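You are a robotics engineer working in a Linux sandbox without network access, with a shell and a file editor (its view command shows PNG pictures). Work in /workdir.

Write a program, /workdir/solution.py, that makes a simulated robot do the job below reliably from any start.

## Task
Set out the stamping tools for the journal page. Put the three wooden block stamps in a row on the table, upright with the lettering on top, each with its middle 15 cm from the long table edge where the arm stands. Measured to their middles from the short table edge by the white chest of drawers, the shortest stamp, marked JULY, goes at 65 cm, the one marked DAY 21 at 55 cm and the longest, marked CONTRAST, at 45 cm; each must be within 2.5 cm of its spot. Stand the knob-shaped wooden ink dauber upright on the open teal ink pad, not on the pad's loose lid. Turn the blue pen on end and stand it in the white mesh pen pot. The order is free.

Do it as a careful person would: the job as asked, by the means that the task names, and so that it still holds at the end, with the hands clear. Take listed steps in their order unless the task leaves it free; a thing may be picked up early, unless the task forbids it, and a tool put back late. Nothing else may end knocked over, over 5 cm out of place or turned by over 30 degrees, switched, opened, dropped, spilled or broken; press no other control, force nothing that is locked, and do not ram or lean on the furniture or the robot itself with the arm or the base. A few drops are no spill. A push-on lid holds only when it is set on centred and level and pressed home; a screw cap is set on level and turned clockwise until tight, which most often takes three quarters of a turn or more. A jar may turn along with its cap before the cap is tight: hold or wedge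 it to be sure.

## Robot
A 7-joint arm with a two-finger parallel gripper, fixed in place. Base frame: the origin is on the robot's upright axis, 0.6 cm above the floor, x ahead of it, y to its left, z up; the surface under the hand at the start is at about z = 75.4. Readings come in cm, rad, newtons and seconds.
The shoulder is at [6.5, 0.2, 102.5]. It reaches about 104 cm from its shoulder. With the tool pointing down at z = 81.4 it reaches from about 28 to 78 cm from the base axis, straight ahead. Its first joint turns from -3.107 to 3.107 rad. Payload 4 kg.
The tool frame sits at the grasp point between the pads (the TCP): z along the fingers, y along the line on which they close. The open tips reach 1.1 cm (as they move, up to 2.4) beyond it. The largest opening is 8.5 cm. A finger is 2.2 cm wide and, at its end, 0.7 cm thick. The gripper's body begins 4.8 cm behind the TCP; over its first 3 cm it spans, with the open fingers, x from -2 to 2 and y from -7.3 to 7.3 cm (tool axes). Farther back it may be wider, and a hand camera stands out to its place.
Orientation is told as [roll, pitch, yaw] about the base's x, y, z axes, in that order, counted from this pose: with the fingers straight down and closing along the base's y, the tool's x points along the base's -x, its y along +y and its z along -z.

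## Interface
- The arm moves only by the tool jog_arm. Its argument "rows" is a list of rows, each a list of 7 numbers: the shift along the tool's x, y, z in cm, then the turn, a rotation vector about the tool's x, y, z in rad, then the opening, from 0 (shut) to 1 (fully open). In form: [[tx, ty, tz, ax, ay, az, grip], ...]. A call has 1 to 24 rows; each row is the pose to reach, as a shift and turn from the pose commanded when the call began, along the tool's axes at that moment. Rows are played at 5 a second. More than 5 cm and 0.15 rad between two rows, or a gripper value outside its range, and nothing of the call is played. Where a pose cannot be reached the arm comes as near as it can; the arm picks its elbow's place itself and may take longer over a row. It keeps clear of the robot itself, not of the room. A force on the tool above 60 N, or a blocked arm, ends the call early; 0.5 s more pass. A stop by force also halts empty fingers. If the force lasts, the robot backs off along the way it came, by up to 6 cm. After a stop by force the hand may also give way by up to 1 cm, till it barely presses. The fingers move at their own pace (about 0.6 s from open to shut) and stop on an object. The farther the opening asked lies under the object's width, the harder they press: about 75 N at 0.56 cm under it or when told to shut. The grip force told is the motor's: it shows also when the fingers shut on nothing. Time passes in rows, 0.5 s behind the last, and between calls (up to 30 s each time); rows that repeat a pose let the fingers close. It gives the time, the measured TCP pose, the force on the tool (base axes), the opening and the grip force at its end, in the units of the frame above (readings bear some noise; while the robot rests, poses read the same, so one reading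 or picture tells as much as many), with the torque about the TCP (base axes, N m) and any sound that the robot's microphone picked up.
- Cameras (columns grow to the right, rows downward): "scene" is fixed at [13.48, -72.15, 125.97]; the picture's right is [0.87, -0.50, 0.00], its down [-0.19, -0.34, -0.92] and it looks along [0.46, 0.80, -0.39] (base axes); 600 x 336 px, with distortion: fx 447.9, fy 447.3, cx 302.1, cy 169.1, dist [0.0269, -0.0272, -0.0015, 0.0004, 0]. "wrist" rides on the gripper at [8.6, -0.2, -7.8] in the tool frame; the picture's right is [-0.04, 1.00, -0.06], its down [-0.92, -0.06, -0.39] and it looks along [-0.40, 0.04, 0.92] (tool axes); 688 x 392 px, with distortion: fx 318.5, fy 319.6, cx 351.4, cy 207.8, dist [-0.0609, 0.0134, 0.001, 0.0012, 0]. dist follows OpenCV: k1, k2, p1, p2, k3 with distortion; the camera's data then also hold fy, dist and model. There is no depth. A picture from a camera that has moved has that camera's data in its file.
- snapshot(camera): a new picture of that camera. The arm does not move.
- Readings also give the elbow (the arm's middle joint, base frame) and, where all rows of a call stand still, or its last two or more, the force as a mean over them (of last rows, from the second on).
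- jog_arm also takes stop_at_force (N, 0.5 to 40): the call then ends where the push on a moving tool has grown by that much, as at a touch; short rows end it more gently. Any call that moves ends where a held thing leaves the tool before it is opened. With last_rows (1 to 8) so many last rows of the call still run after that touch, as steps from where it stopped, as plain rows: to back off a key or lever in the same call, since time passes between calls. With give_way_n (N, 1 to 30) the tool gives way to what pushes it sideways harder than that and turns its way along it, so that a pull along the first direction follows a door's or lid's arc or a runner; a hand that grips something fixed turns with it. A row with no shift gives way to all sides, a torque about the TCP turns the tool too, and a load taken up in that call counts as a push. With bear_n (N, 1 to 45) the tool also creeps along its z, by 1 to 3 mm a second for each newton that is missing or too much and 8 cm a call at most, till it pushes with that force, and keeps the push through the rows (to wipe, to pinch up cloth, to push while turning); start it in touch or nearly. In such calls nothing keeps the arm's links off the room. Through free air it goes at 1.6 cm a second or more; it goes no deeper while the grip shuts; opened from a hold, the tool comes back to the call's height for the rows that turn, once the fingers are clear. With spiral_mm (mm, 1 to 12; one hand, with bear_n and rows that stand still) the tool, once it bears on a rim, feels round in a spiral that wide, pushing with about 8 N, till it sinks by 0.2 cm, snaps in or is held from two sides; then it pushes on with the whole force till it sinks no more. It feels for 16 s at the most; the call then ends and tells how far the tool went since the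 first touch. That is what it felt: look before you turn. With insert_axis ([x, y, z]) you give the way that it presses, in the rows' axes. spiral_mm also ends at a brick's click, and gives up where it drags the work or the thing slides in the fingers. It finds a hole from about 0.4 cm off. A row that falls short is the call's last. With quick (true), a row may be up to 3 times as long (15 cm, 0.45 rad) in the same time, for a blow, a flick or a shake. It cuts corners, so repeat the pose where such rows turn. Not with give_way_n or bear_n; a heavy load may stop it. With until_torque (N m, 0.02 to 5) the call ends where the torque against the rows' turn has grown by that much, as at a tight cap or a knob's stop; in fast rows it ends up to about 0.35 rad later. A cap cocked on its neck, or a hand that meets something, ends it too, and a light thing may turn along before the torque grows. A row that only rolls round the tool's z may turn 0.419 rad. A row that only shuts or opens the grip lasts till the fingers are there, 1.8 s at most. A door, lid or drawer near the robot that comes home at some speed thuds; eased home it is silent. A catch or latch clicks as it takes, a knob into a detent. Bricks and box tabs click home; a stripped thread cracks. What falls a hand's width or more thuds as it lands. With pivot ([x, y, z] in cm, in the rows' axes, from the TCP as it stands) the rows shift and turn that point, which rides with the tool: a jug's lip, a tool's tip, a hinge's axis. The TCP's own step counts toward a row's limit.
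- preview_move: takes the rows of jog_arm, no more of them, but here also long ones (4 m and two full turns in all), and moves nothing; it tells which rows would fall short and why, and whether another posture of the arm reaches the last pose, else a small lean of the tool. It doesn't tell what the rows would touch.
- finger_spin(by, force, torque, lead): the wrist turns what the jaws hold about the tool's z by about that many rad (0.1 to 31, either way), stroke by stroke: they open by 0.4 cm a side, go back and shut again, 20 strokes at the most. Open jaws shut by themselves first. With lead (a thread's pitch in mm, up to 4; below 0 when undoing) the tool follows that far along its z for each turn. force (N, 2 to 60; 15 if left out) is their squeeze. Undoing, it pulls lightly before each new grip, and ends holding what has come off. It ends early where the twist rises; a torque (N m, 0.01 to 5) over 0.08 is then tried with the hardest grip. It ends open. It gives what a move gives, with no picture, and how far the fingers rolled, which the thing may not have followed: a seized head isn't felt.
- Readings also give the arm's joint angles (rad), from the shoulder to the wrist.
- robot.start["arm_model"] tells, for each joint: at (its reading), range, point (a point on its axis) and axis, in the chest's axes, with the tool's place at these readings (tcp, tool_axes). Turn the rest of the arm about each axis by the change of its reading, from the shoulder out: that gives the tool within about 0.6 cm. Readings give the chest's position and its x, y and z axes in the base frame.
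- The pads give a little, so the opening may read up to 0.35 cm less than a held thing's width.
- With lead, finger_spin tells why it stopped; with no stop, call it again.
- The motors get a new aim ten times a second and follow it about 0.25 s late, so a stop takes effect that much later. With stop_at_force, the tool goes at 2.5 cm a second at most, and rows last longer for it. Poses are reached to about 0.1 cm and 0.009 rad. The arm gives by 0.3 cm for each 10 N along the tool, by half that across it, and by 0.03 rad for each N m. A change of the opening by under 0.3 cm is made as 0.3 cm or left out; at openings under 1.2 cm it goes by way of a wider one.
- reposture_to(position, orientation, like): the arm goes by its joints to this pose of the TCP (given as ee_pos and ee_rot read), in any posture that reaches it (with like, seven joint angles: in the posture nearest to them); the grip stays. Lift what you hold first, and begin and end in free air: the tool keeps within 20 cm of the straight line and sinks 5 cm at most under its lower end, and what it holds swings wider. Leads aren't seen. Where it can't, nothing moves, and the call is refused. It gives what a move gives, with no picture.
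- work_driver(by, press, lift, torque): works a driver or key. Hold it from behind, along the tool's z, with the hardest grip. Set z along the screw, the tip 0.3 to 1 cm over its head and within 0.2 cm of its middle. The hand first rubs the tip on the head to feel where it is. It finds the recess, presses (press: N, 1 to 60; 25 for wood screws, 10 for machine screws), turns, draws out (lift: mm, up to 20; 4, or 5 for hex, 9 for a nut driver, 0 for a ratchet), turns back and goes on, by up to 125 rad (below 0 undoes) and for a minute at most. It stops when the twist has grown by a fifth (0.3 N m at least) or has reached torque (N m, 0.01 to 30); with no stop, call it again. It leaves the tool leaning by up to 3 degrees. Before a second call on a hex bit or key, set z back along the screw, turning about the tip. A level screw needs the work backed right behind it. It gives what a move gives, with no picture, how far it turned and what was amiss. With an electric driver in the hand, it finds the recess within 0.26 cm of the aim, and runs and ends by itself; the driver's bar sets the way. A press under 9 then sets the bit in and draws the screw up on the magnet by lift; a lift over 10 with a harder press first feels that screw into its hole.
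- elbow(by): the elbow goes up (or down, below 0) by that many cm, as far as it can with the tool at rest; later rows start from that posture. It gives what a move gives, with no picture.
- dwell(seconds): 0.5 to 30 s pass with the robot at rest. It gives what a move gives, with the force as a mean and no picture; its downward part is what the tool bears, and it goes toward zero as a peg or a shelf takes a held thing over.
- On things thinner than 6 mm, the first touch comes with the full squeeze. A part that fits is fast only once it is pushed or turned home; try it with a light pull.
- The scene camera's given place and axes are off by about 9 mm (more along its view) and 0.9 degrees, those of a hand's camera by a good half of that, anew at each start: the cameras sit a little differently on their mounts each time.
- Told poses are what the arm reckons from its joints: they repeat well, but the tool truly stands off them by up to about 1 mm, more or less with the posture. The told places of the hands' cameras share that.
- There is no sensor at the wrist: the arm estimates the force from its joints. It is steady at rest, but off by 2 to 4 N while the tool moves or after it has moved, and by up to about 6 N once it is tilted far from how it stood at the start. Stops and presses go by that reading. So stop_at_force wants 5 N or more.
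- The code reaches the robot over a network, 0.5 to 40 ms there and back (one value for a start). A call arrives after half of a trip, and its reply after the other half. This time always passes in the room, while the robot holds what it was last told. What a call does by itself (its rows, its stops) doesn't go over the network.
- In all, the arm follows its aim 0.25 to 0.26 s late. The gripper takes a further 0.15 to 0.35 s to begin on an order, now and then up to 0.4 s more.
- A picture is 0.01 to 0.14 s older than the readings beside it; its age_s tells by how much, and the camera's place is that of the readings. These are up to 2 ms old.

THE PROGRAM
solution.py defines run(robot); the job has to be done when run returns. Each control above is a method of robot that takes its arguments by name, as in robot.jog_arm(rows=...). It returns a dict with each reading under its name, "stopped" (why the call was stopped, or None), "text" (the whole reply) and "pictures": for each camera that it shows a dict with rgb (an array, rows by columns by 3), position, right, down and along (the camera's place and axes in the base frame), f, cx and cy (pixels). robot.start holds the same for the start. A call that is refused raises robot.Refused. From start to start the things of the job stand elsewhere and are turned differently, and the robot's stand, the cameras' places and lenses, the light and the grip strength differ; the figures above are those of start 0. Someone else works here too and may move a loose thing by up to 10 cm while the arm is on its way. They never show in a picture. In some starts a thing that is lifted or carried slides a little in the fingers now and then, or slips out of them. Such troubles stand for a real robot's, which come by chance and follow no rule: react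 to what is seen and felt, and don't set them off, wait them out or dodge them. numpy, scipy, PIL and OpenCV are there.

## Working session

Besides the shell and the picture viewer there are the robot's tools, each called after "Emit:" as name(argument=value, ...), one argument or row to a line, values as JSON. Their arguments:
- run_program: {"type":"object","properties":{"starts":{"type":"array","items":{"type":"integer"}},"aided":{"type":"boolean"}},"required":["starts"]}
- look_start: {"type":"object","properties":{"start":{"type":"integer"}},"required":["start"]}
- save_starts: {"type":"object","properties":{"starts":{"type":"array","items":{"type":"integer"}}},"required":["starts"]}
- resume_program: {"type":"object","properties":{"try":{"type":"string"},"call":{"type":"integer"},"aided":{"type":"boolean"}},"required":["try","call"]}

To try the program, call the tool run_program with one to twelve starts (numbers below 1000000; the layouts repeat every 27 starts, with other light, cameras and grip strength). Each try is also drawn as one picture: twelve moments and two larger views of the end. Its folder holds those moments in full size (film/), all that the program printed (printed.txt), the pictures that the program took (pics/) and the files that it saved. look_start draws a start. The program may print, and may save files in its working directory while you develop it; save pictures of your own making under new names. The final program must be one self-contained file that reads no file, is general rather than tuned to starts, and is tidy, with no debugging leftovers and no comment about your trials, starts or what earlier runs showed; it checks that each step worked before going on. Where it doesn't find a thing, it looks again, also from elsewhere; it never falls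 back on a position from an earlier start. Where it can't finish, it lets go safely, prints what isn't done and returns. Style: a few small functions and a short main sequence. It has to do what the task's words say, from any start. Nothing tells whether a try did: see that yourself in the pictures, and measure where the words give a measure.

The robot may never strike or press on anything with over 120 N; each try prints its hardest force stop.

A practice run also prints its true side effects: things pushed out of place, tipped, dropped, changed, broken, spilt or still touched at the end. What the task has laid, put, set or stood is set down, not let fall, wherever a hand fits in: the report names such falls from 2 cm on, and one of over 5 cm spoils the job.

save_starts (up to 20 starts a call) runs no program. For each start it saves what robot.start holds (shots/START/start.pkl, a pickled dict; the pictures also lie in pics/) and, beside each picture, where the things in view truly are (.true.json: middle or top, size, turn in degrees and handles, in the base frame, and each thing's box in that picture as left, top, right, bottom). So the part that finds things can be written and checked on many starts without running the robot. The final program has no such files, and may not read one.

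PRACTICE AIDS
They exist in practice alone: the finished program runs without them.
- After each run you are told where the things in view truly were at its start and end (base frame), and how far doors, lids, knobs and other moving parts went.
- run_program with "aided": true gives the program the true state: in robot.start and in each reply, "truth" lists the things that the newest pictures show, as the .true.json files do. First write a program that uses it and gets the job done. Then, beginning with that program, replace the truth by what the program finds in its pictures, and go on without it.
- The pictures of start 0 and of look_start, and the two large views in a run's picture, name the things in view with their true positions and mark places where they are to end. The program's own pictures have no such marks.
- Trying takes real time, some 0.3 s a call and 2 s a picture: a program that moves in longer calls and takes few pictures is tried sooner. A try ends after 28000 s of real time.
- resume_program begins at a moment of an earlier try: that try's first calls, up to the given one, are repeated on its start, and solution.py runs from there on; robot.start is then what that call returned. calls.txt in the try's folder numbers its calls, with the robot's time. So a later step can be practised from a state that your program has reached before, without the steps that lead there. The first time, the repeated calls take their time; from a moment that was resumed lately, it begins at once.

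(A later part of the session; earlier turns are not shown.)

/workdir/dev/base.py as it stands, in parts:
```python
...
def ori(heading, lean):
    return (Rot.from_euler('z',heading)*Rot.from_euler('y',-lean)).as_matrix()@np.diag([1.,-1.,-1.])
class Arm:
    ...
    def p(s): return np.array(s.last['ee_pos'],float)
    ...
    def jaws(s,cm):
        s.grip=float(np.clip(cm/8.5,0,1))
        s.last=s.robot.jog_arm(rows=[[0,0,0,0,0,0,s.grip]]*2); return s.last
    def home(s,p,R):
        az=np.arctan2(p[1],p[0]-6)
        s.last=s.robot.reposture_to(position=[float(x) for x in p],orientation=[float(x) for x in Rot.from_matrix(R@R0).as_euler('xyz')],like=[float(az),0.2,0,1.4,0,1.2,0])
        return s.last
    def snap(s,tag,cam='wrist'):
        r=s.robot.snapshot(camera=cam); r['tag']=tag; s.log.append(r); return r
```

View /workdir/dev/m.png

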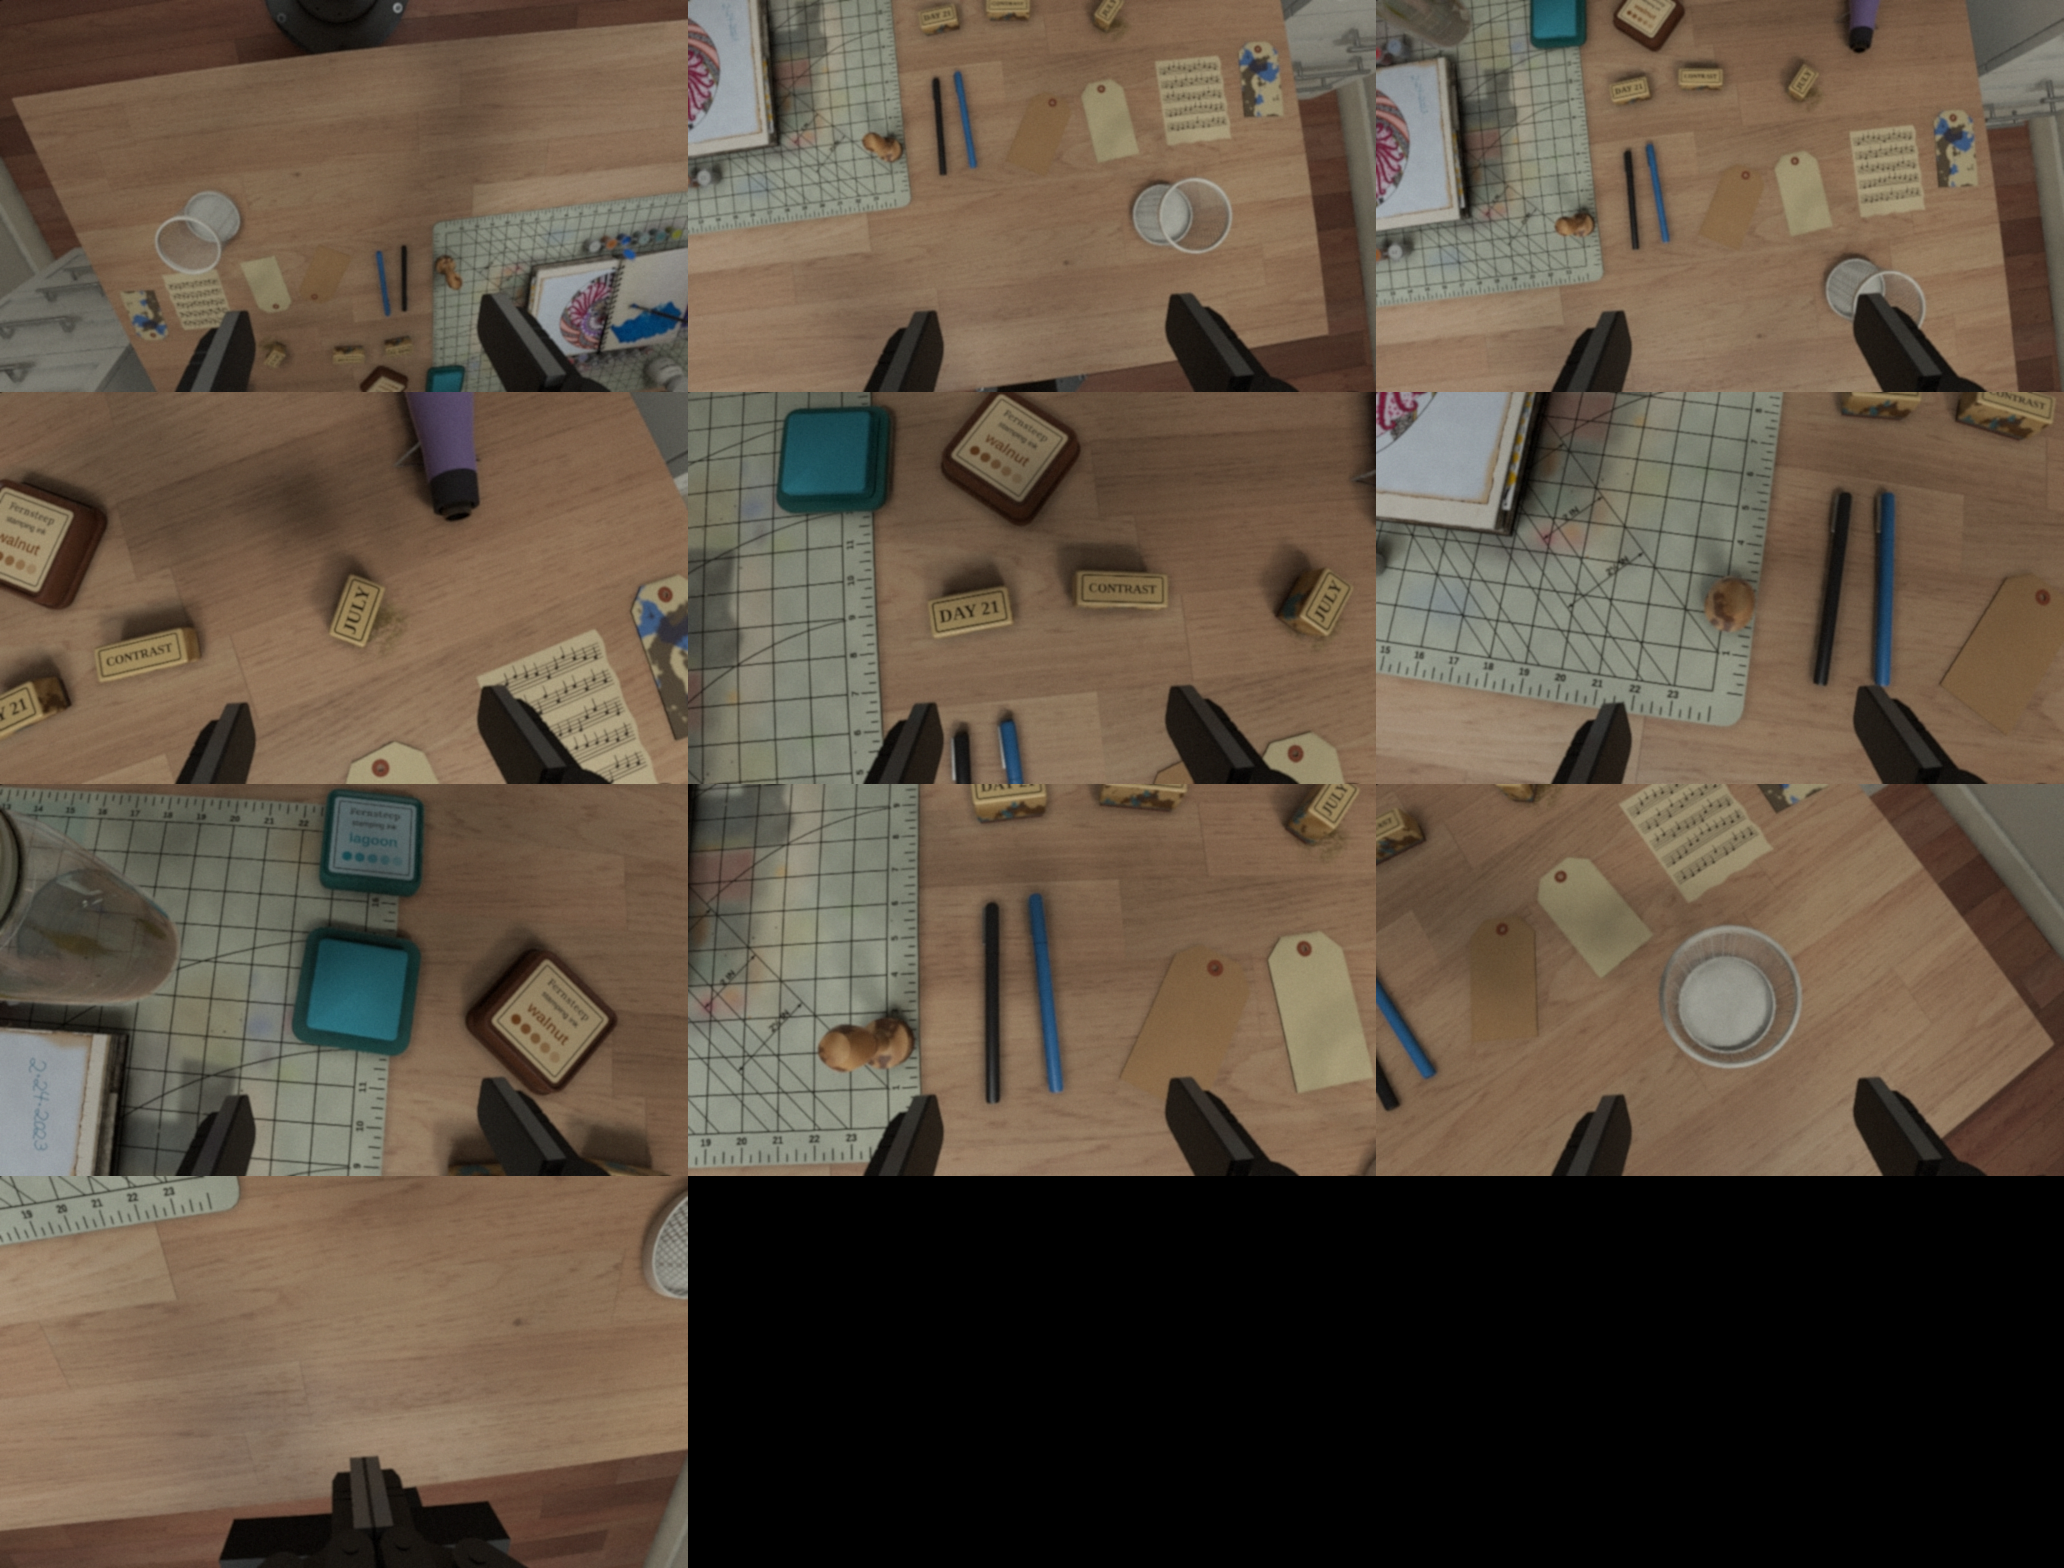

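```bash
cd /workdir; cat > dev/aided.py <<'E'
SH=np.array([6.0,0,102.5]); UP=np.array([0,0,1.])
def wrap(a): return (a+np.pi)%(2*np.pi)-np.pi
def az(p): return np.arctan2(p[1],p[0]-6)
def reach(p,h,l):
    w=np.array(p)-31*ori(h,l)[:,2]
    return 26<np.linalg.norm(w-SH)<71.5 and abs(wrap(h-az(w)))<2.6
def tips(w): return 1.1+1.3*np.sqrt(max(0,1-(w/8.5)**2))
class A2(Arm):
    h=0;l=0.42; prev={}
    def go(s,p,h=None,l=None,step=4.0,**kw):
        h=s.h if h is None else az(p)+wrap(h-az(p)); l=s.l if l is None else l
        p0=s.p; p=np.array(p,float); h0,l0=s.h,s.l
        n=int(max(1,np.ceil(np.linalg.norm(p-p0)/step),np.ceil(np.hypot(h-h0,l-l0)/0.12)))
        path=[(p0+(p-p0)*k/n,ori(h0+(h-h0)*k/n,l0+(l-l0)*k/n)) for k in range(1,n+1)]
        for i in range(0,n,24):
            rows=[[*(s.R.T@(q-s.p)),*Rot.from_matrix(s.R.T@R).as_rotvec(),s.grip] for q,R in path[i:i+24]]
            s.last=s.robot.jog_arm(rows=[[float(x) for x in r] for r in rows],**kw)
            s.note()
            if s.last['stopped']: break
        R=s.R; s.h=az(s.p)+wrap(np.arctan2(R[0,1],-R[1,1])-az(s.p)); s.l=np.arctan2(R[2,0],-R[2,2])
        return s.last
    def note(s):
        r=s.last
        extra=[x for x in r['text'].split('\n') if not x.startswith(('clock','ee_','ft_','moment','opening','finger_f','joint','elbow','chest','mean f'))]
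        print(f"t{r['clock']} p{r['ee_pos']} f{r['ft_force']} o{r['opening']} ff{r['finger_force']}",extra or '', {k:r[k] for k in r if k not in ('text','truth','pictures','clock','ee_pos','ee_rot','ft_force','moment','opening','finger_force','joint angles','elbow','chest position','chest axes','mean force') and not k.startswith('joints') and r[k]} or '')
        for t in r['truth']:
            if t['name'] in('rubber stamp','ink dauber','pen pot','teal ink pad','fineliner pen'):
                k=(t['name'],t['size'][0],*t['centre'],t['yaw'],t['tilt'])
                if k not in s.prev:
                    s.prev[k]=1; print('      ',k,'rel',np.round(s.R.T@(np.array(t['centre'])-s.p),1))
    def get(s,name,f=lambda t:True):
        for cam in('wrist','scene'):
            r=s.snap(name,cam)
            c=[t for t in r['truth'] if t['name']==name and f(t)]
            if c: return c
        return []
def run(robot):
    a=A2(robot)
    a.home([48,0,106],ori(0,0.42))
    T=a.get('craft table front strip')[0]; z=T['top'][2]; th=np.radians(T['yaw']+90)
    u=np.array([np.cos(th),np.sin(th),0]); v=np.array([-u[1],u[0],0]); O=np.array(T['top'])-12.8*u-85*v
    def hover(c,dz=12):
        c=np.array(c); h=az(c); p=c+[-5*np.cos(h),-5*np.sin(h),0]; p[2]=z+dz
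        l=[l for l in (0.42,0.55,0.7,0.3,0.15,0,-0.2) if reach(p,h,l)][0]
        a.go([*a.p[:2],max(a.p[2],z+14)]); a.go([*p[:2],max(p[2],z+14)],h,l); a.go(p)
    for L,d in((5.8,45),(5.0,55),(4.0,65)):
        f=lambda t:abs(t['size'][0]-L)<0.3
        hover(O+50*u+38*v,22)
        hover(a.get('rubber stamp',f)[0]['centre'])
        t=a.get('rubber stamp',f)[0]; c=np.array(t['centre']); y=np.radians(t['yaw']); spot=O+15*u+d*v+1.25*UP
        opts=[(l+0.1*(k%2)+0.2*(j%2)+0.05*abs(wrap(y+np.pi/2*(k+1)))+0.05*abs(wrap(th+np.pi/2*(k+j))),y+np.pi/2*(k+1),l,th+np.pi/2*(k+j),k) for k in range(4) for j in range(4) for l in np.arange(0,0.8,0.1)]
        _,h,l,h2,k=min(o for o in opts if reach(c+2*UP,o[1],o[2]) and reach(c+8*UP,o[1],o[2]) and reach(spot+2*UP,o[3],o[2]))
        w=t['size'][k%2]; R=ori(h,l); off=-R[:,2]*(tips(w)-0.8)+UP*1.1*np.sin(l)
        print('STAMP',L,h,l,h2,w)
        a.go(c+off+6*UP,h,l); a.snap('pre'); a.go(c+off,step=1.5); a.jaws(w-0.6); a.note(); a.go(c+off+5*UP,step=2); a.snap('held')
        a.go(spot+off+5*UP,h2); a.snap('held'); a.go(spot+off+0.8*UP,step=2); a.go(spot+off-0.5*UP,step=0.2,stop_at_force=6)
        a.jaws(w+2); a.note(); a.go(a.p+8*UP)
    hover(O+45*u+62*v,22)
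    pad=np.array(a.get('teal ink pad')[0]['centre'])+0.7*UP
    hover(a.get('ink dauber')[0]['centre'],16)
    t=a.get('ink dauber')[0]; c=np.array(t['centre'])-3.3*UP
    l=[l for l in np.arange(0.2,1,0.05) if reach(pad+12*UP,az(pad),l)][0]
    h=[az(c)+d for d in(0,-0.5,-1,-1.5) if reach(c+6*UP,az(c)+d,l)][0]
    print('DAUBER',h,l)
    a.jaws(6)
    a.go(c+14*UP,h,l);a.snap('pre'); a.go(c+5.5*UP-0.5*ori(h,l)[:,2],step=1.5); a.jaws(1.5); a.note(); a.go(a.p+4*UP,step=2); a.snap('held')
    q=pad+5.5*UP-0.5*ori(az(pad),l)[:,2]
    a.go(q+2.6*UP,az(pad)); a.snap('held'); a.go(q+0.8*UP); a.go(q-1*UP,step=0.2,stop_at_force=6); a.jaws(5.5); a.note(); a.go(a.p-8*a.R[:,2]); a.snap('done')
    hover(O+36*u+47*v)
    t=min(a.get('fineliner pen'),key=lambda t:np.array(t['centre'])@v); c=np.array(t['centre']); h=np.radians(t['yaw']-90); h=wrap(2*h)/2
    e=np.array([np.cos(h),np.sin(h),0]); g=c-5.0*e; l=0.6
    R=ori(h,l); p=g-R[:,2]*1.6+R[:,0]*0.5; p[2]=z+0.15+2.4*np.cos(l)+1.1*np.sin(l)
    print('PEN',reach(p,h,l))
    a.jaws(3.0); a.go(p+6*UP,h,l); a.snap('pre'); a.go(p+0.6*UP,step=1.5); a.go(p,step=0.2,stop_at_force=6); a.jaws(0); a.note(); 
    tip=a.R.T@(c+7*e-a.p)
    a.go(a.p+6*UP,step=2); a.snap('held')
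    a.go(a.p+20*UP); a.go(a.p,h,l-np.pi/2); a.snap('held')
    pot=np.array(a.get('pen pot')[0]['centre']); pot[2]=z
    h=az(pot); R=ori(h,l-np.pi/2); q=pot-R@tip
    a.go(q+13*UP,h); a.snap('held');a.snap('held','scene'); a.go(q+2*UP,step=2); a.go(q-0.5*UP,step=0.2,stop_at_force=6); a.snap('in'); a.snap('in','scene'); a.jaws(3); a.note(); a.go(a.p+8*UP,step=2)
    hover(pot,20); a.snap('done'); a.note()
    pickle.dump(a.log,open('log.pkl','wb'))
E
cat dev/base.py dev/aided.py > solution.py
```

```text
(no output)
```

Emit:
run_program(
  starts=[0],
  aided=true,
)

```text
start 0: the program ran to its end; ended at 126 s after 114 calls; force stops 0; side effects: none; picture: runs/005_start0/film.png
truly, at the start (base frame, cm): rubber stamp middle [76.5, -16.5, 76.6], turned -36.0 degrees; craft table front strip top [36.4, 39.1, 75.4], turned -86.0 degrees; rubber stamp middle [76.5, 6.6, 76.6], turned -81.0 degrees; rubber stamp middle [77.6, -2.9, 76.6], turned -93.0 degrees; ink dauber middle [59.2, 14.1, 79.0], turned 38.0 degrees; teal ink pad middle [87.9, 16.6, 76.4], turned 179.0 degrees; fineliner pen middle [62.5, 3.8, 75.9], turned 97.0 degrees; pen pot middle [48.2, -22.2, 80.3], turned -25.0 degrees; chipboard tag middle [60.6, -6.3, 75.5], turned -116.0 degrees; fineliner pen middle [61.7, 7.4, 75.9], turned 92.0 degrees
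truly, at the end (base frame, cm): rubber stamp middle [40.1, 19.3, 76.6], turned -86.0 degrees; craft table front strip top [36.4, 39.1, 75.4], turned -86.0 degrees; rubber stamp middle [40.7, 9.5, 76.6], turned -86.0 degrees; rubber stamp middle [41.5, -0.6, 76.6], turned -86.0 degrees; ink dauber middle [87.9, 16.7, 80.4], turned 35.0 degrees; teal ink pad middle [87.9, 16.6, 76.4], turned 179.0 degrees; fineliner pen middle [52.5, -25.1, 82.0], turned 54.0 degrees; pen pot middle [47.6, -21.8, 80.3], turned -24.0 degrees; pen cap middle [54.7, -25.8, 77.2], turned 54.0 degrees; chipboard tag middle [61.8, -15.9, 75.5], turned -80.0 degrees; chipboard tag middle [60.6, -6.3, 75.5], turned -116.0 degrees; sheet music scrap middle [64.2, -28.3, 75.4], its own corners [[57.9, -23.9, 75.4], [58.4, -33.4, 75.4], [70.5, -32.5, 75.4], [69.9, -23.2, 75.4]], 100% lying open; blotted tag middle [66.9, -38.6, 75.5], turned -90.0 degrees; fineliner pen middle [61.7, 7.4, 75.9], turned 92.0 degrees; pen cap middle [67.1, 7.6, 75.9], turned 92.0 degrees
truly, parts that move: heat tool switch turns from -12 (shut) to 12 (open) degrees: -12 at the start, -12 to -12 on the way, -12 at the end; blue paint lid turns from 0 (shut) to 150 (open) degrees: 125 at the start, 125 to 125 on the way, 125 at the end; white paint lid turns from 0 (shut) to 150 (open) degrees: -0 at the start, -0 to -0 on the way, -0 at the end; orange paint lid turns from 0 (shut) to 150 (open) degrees: -0 at the start, -0 to -0 on the way, -0 at the end; pale blue paint lid turns from 0 (shut) to 150 (open) degrees: -0 at the start, -0 to -0 on the way, -0 at the end
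, 0.2, 2.6] o2.96 ff0.0  
t104.7 p[57.01, 3.09, 78.74] f[0.6, 0.8, 2.6] o2.96 ff0.0  
t105.8 p[57.07, 3.17, 78.17] f[-1.0, -1.2, 0.8] o2.96 ff0.1  
t107.4 p[57.07, 3.16, 78.16] f[-1.0, -1.0, 0.7] o1.04 ff74.9  
       ('fineliner pen', 1.0, 62.5, 3.8, 75.9, 96.0, 90) rel [3.3 0.  4.9]
t108.5 p[57.0, 3.12, 84.15] f[-0.2, -0.8, 0.4] o1.04 ff74.8  
       ('fineliner pen', 1.0, 62.4, 3.8, 81.8, 96.0, 90) rel [ 3.2 -0.   5. ]
t110.8 p[56.89, 3.03, 104.15] f[-0.4, 1.1, 1.6] o1.04 ff74.7  
       ('fineliner pen', 1.0, 62.3, 3.7, 101.9, 96.0, 90) rel [ 3.2 -0.   4.9]
t114.1 p[56.88, 3.07, 104.26] f[-0.4, 0.5, 1.2] o1.04 ff74.7 ['out of reach, approached as far as the arm can: row 10 (row 10: joint 6 at its end (1 is at the shoulder); short by 0.1 cm and 0.122 rad)'] {'out of reach, approached as far as the arm can': 'row 10 (row 10: joint 6 at its end (1 is at the shoulder); short by 0.1 cm and 0.122 rad)'}
       ('fineliner pen', 1.0, 57.9, 3.2, 98.5, 97.0, 147) rel [ 3.2 -0.   4.9]
t116.2 p[50.07, -23.28, 100.88] f[-1.7, 0.0, 1.0] o1.04 ff74.5  
       ('fineliner pen', 1.0, 51.0, -23.7, 95.1, 62.0, 147) rel [ 3.2 -0.1  4.9]
t118.0 p[50.24, -23.12, 89.85] f[-1.0, 1.1, 3.2] o1.04 ff75.0  
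       ('fineliner pen', 1.0, 52.1, -24.0, 85.0, 62.0, 131) rel [ 3.8 -0.1  3.7]
       ('pen pot', 8.0, 47.7, -21.9, 80.3, -25.0, 0) rel [1.1 0.1 9.9]
t120.0 p[50.11, -23.18, 89.15] f[-2.5, 1.0, 2.5] o0.91 ff74.4 ["stopped in row 7: the force on the tool changed by as much as was asked; the commanded pose now lies on the row's line, as far along as the tool got"] {'stopped': "stopped in row 7: the force on the tool changed by as much as was asked; the commanded pose now lies on the row's line, as far along as the tool got", 'stopped in row 7': "the force on the tool changed by as much as was asked; the commanded pose now lies on the row's line, as far along as the tool got"}
       ('fineliner pen', 1.0, 52.4, -24.3, 85.0, 45.0, 118) rel [ 3.9 -0.   2.9]
       ('pen pot', 8.0, 47.6, -21.8, 80.3, -24.0, 0) rel [ 0.8 -0.   9.3]
t121.5 p[50.11, -23.18, 89.14] f[-0.2, 1.1, 0.2] o3.04 ff0.1  
       ('fineliner pen', 1.0, 52.5, -25.1, 82.0, 54.0, 154) rel [5.6 0.6 5.4]
t122.9 p[50.11, -23.16, 97.15] f[-1.6, 2.2, 0.5] o3.04 ff0.1  
t123.6 p[50.12, -23.15, 97.17] f[-1.6, 1.7, 1.1] o3.04 ff0.1  
t125.5 p[43.8, -19.77, 95.41] f[0.4, 0.3, 0.9] o3.04 ff0.1  
t126.3 p[43.75, -19.93, 95.35] f[-0.4, 1.4, -0.5] o3.04 ff0.1  
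t126.3 p[43.75, -19.93, 95.35] f[-0.4, 1.4, -0.5] o3.04 ff0.1
```

View /workdir/runs/005_start0/film.png

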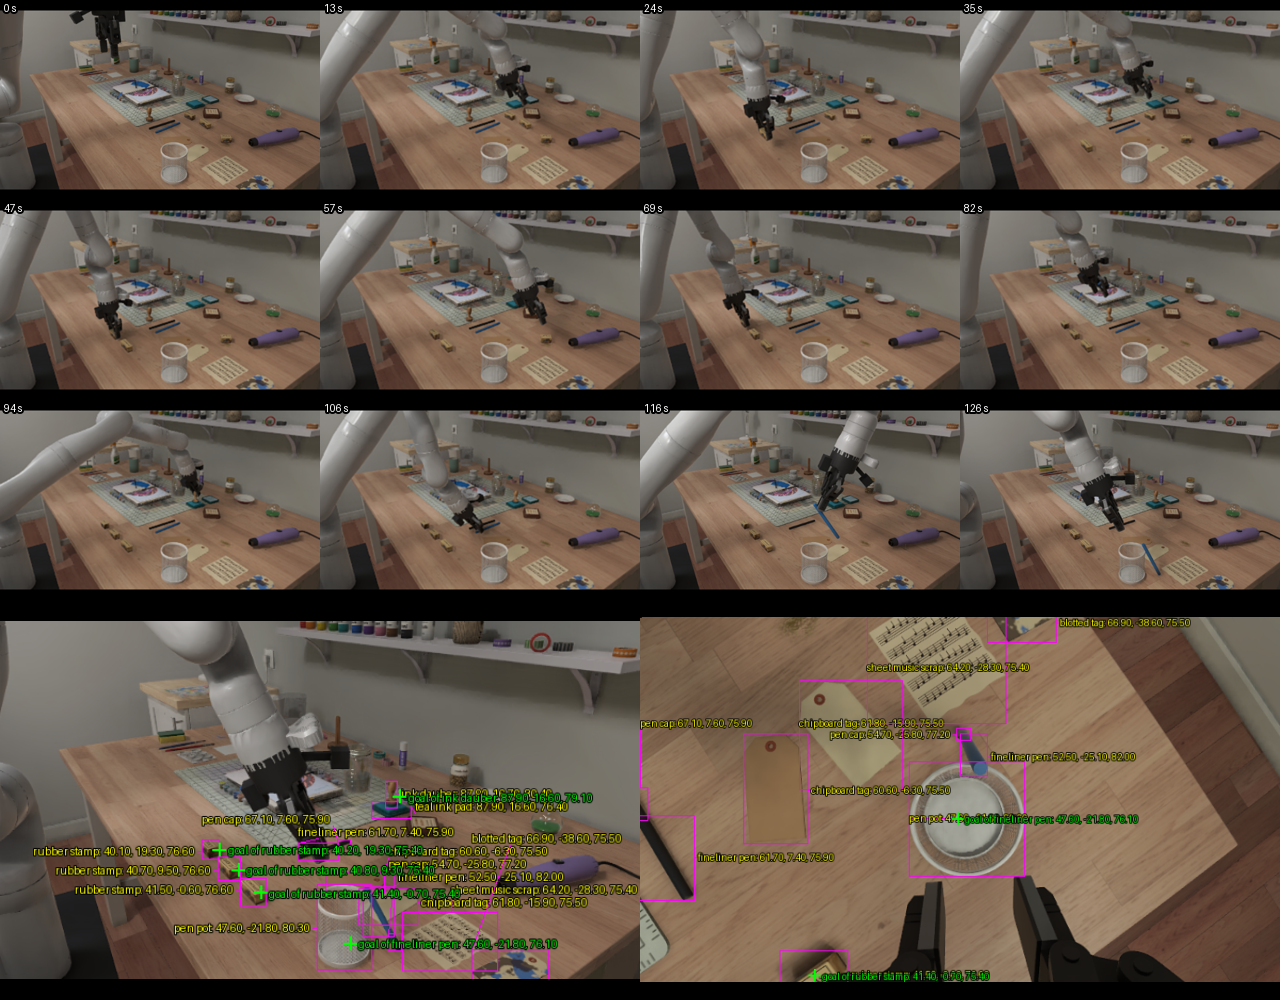

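```bash
cd /workdir; grep -A22 -E "^(STAMP 5.8|DAUBER)" runs/005_start0/printed.txt | cut -c1-120
```

```text
STAMP 5.8 -0.05235987755982996 0.1 0.06981317007977318 5.8
t16.0 p[77.57, -2.93, 83.97] f[-1.1, -0.1, -0.1] o8.51 ff0.0  
t18.3 p[77.44, -2.92, 78.04] f[0.0, 0.1, -0.3] o8.51 ff0.2  
t19.9 p[77.45, -2.92, 78.06] f[-0.1, 0.1, -0.1] o5.79 ff56.5  
       ('rubber stamp', 5.8, 77.6, -2.8, 76.7, -93.0, 0) rel [-0.  -0.1  1.4]
t21.1 p[77.48, -2.87, 82.89] f[-2.1, 0.5, -0.3] o5.79 ff56.5  
       ('rubber stamp', 5.8, 77.7, -2.8, 81.5, -93.0, 0) rel [ 0.1 -0.1  1.4]
t23.9 p[41.21, -0.65, 83.09] f[-0.8, 1.8, -1.7] o5.79 ff57.1  
       ('rubber stamp', 5.8, 41.4, -0.5, 81.6, -86.0, 1) rel [ 0.  -0.1  1.5]
t25.0 p[41.3, -0.61, 78.75] f[-0.9, 1.5, -0.3] o5.79 ff56.9  
       ('rubber stamp', 5.8, 41.5, -0.5, 77.3, -86.0, 0) rel [ 0.1 -0.1  1.5]
t26.9 p[41.31, -0.68, 78.1] f[-0.9, 0.9, 0.0] o5.79 ff56.8 ["stopped in row 6: the force on the tool changed by as much 
       ('rubber stamp', 5.8, 41.5, -0.6, 76.7, -86.0, 0) rel [ 0.  -0.1  1.4]
t28.0 p[41.31, -0.68, 78.1] f[-0.8, 1.0, -0.2] o7.85 ff0.0  
       ('rubber stamp', 5.8, 41.5, -0.6, 76.6, -86.0, 0) rel [ 0.  -0.1  1.5]
t28.9 p[41.29, -0.63, 86.14] f[-2.2, 0.5, -0.1] o7.85 ff0.0  
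t29.8 p[41.3, -0.64, 89.36] f[0.1, 2.4, -0.4] o7.85 ff0.1  
t31.9 p[71.85, -4.86, 97.36] f[-1.3, 0.4, 1.4] o7.85 ff0.1  
t32.6 p[71.81, -4.85, 97.38] f[-0.3, 1.0, 0.6] o7.85 ff0.1  
t33.4 p[71.8, -4.81, 97.39] f[-1.1, 1.9, 0.2] o7.85 ff0.1  
t34.7 p[71.44, 6.07, 89.46] f[0.2, 1.3, 2.3] o7.85 ff0.0  
t35.5 p[71.58, 6.26, 87.43] f[-0.8, 1.9, 2.1] o7.85 ff0.1  
STAMP 5.0 0.15707963267948966 0.1 0.06981317007977318 5.0
--
DAUBER 0.25908085734096903 0.49999999999999994
t83.1 p[59.24, 14.09, 89.64] f[-1.0, 1.2, 2.0] o6.04 ff0.1  
t85.0 p[59.02, 14.07, 81.64] f[0.5, 1.3, 1.4] o6.04 ff0.1  
t86.7 p[58.98, 14.07, 81.64] f[0.8, 0.0, 1.2] o2.32 ff68.6  
       ('ink dauber', 3.2, 59.2, 14.2, 79.0, 38.0, 1) rel [-1.1 -0.1  2.4]
t87.6 p[59.04, 14.09, 85.73] f[-0.2, 2.4, -0.2] o2.32 ff69.0  
       ('ink dauber', 3.2, 59.3, 14.2, 83.1, 38.0, 1) rel [-1.  -0.   2.4]
t90.6 p[87.5, 16.55, 85.62] f[0.1, 1.3, 0.4] o2.32 ff68.2  
       ('ink dauber', 3.2, 87.7, 16.7, 83.1, 35.0, 1) rel [-1.  -0.1  2.3]
t91.4 p[87.79, 16.57, 84.11] f[0.4, 0.2, 0.2] o2.32 ff68.3  
       ('ink dauber', 3.2, 88.0, 16.7, 81.5, 35.0, 1) rel [-1.1 -0.1  2.4]
t93.8 p[87.65, 16.58, 83.08] f[-1.7, 1.2, 2.9] o2.32 ff68.4 ["stopped in row 10: the force on the tool changed by as muc
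       ('ink dauber', 3.2, 87.9, 16.7, 80.5, 35.0, 1) rel [-1.  -0.1  2.4]
t95.3 p[87.63, 16.59, 83.05] f[-1.2, 1.7, 1.4] o5.47 ff0.1  
       ('ink dauber', 3.2, 87.9, 16.7, 80.4, 35.0, 0) rel [-1.  -0.1  2.5]
t97.0 p[83.9, 15.83, 90.05] f[-1.0, 1.7, 0.5] o5.47 ff0.0  
t97.8 p[83.9, 15.83, 90.05] f[-1.0, 1.6, 0.6] o5.47 ff0.0  
t100.1 p[57.2, 2.57, 89.39] f[0.8, 1.7, 0.8] o5.47 ff0.0  
t100.8 p[57.18, 2.6, 87.31] f[-1.5, 1.9, 0.2] o5.47 ff0.1  
PEN True
t103.3 p[57.05, 3.2, 84.12] f[0.1, 0.2, 2.6] o2.96 ff0.0  
t104.7 p[57.01, 3.09, 78.74] f[0.6, 0.8, 2.6] o2.96 ff0.0  
t105.8 p[57.07, 3.17, 78.17] f[-1.0, -1.2, 0.8] o2.96 ff0.1  
```

```bash
cd /workdir; python3 - <<'E'
s=open('dev/aided.py').read()
s=s.replace("a.go(a.p+20*UP); a.go(a.p,h,l-np.pi/2); a.snap('held')","a.go(a.p+12*UP); a.go(a.p+6*UP,az(a.p)+1.7); a.go(a.p,None,l-np.pi/2); a.snap('held')")
s=s.replace("h=az(pot); R=ori","h=az(pot)+1.7; R=ori")
s=s.replace("SH=np.array","LOG=open('notes.txt','w',buffering=1)\ndef print(*a): LOG.write(' '.join(map(str,a))+'\\n')\nSH=np.array")
s=s.replace(""", {k:r[k] for k in r if k not in ('text','truth','pictures','clock','ee_pos','ee_rot','ft_force','moment','opening','finger_force','joint angles','elbow','chest position','chest axes','mean force') and not k.startswith('joints') and r[k]} or ''""","")
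s=s.replace("def run(robot):\n    a=A2(robot)","def run(robot):\n    a=A2(robot)\n    try: job(a)\n    finally: pickle.dump(a.log,open('log.pkl','wb'))\ndef job(a):")
open('dev/aided.py','w').write(s)
E
cat dev/base.py dev/aided.py > solution.py
```

```text
(no output)
```

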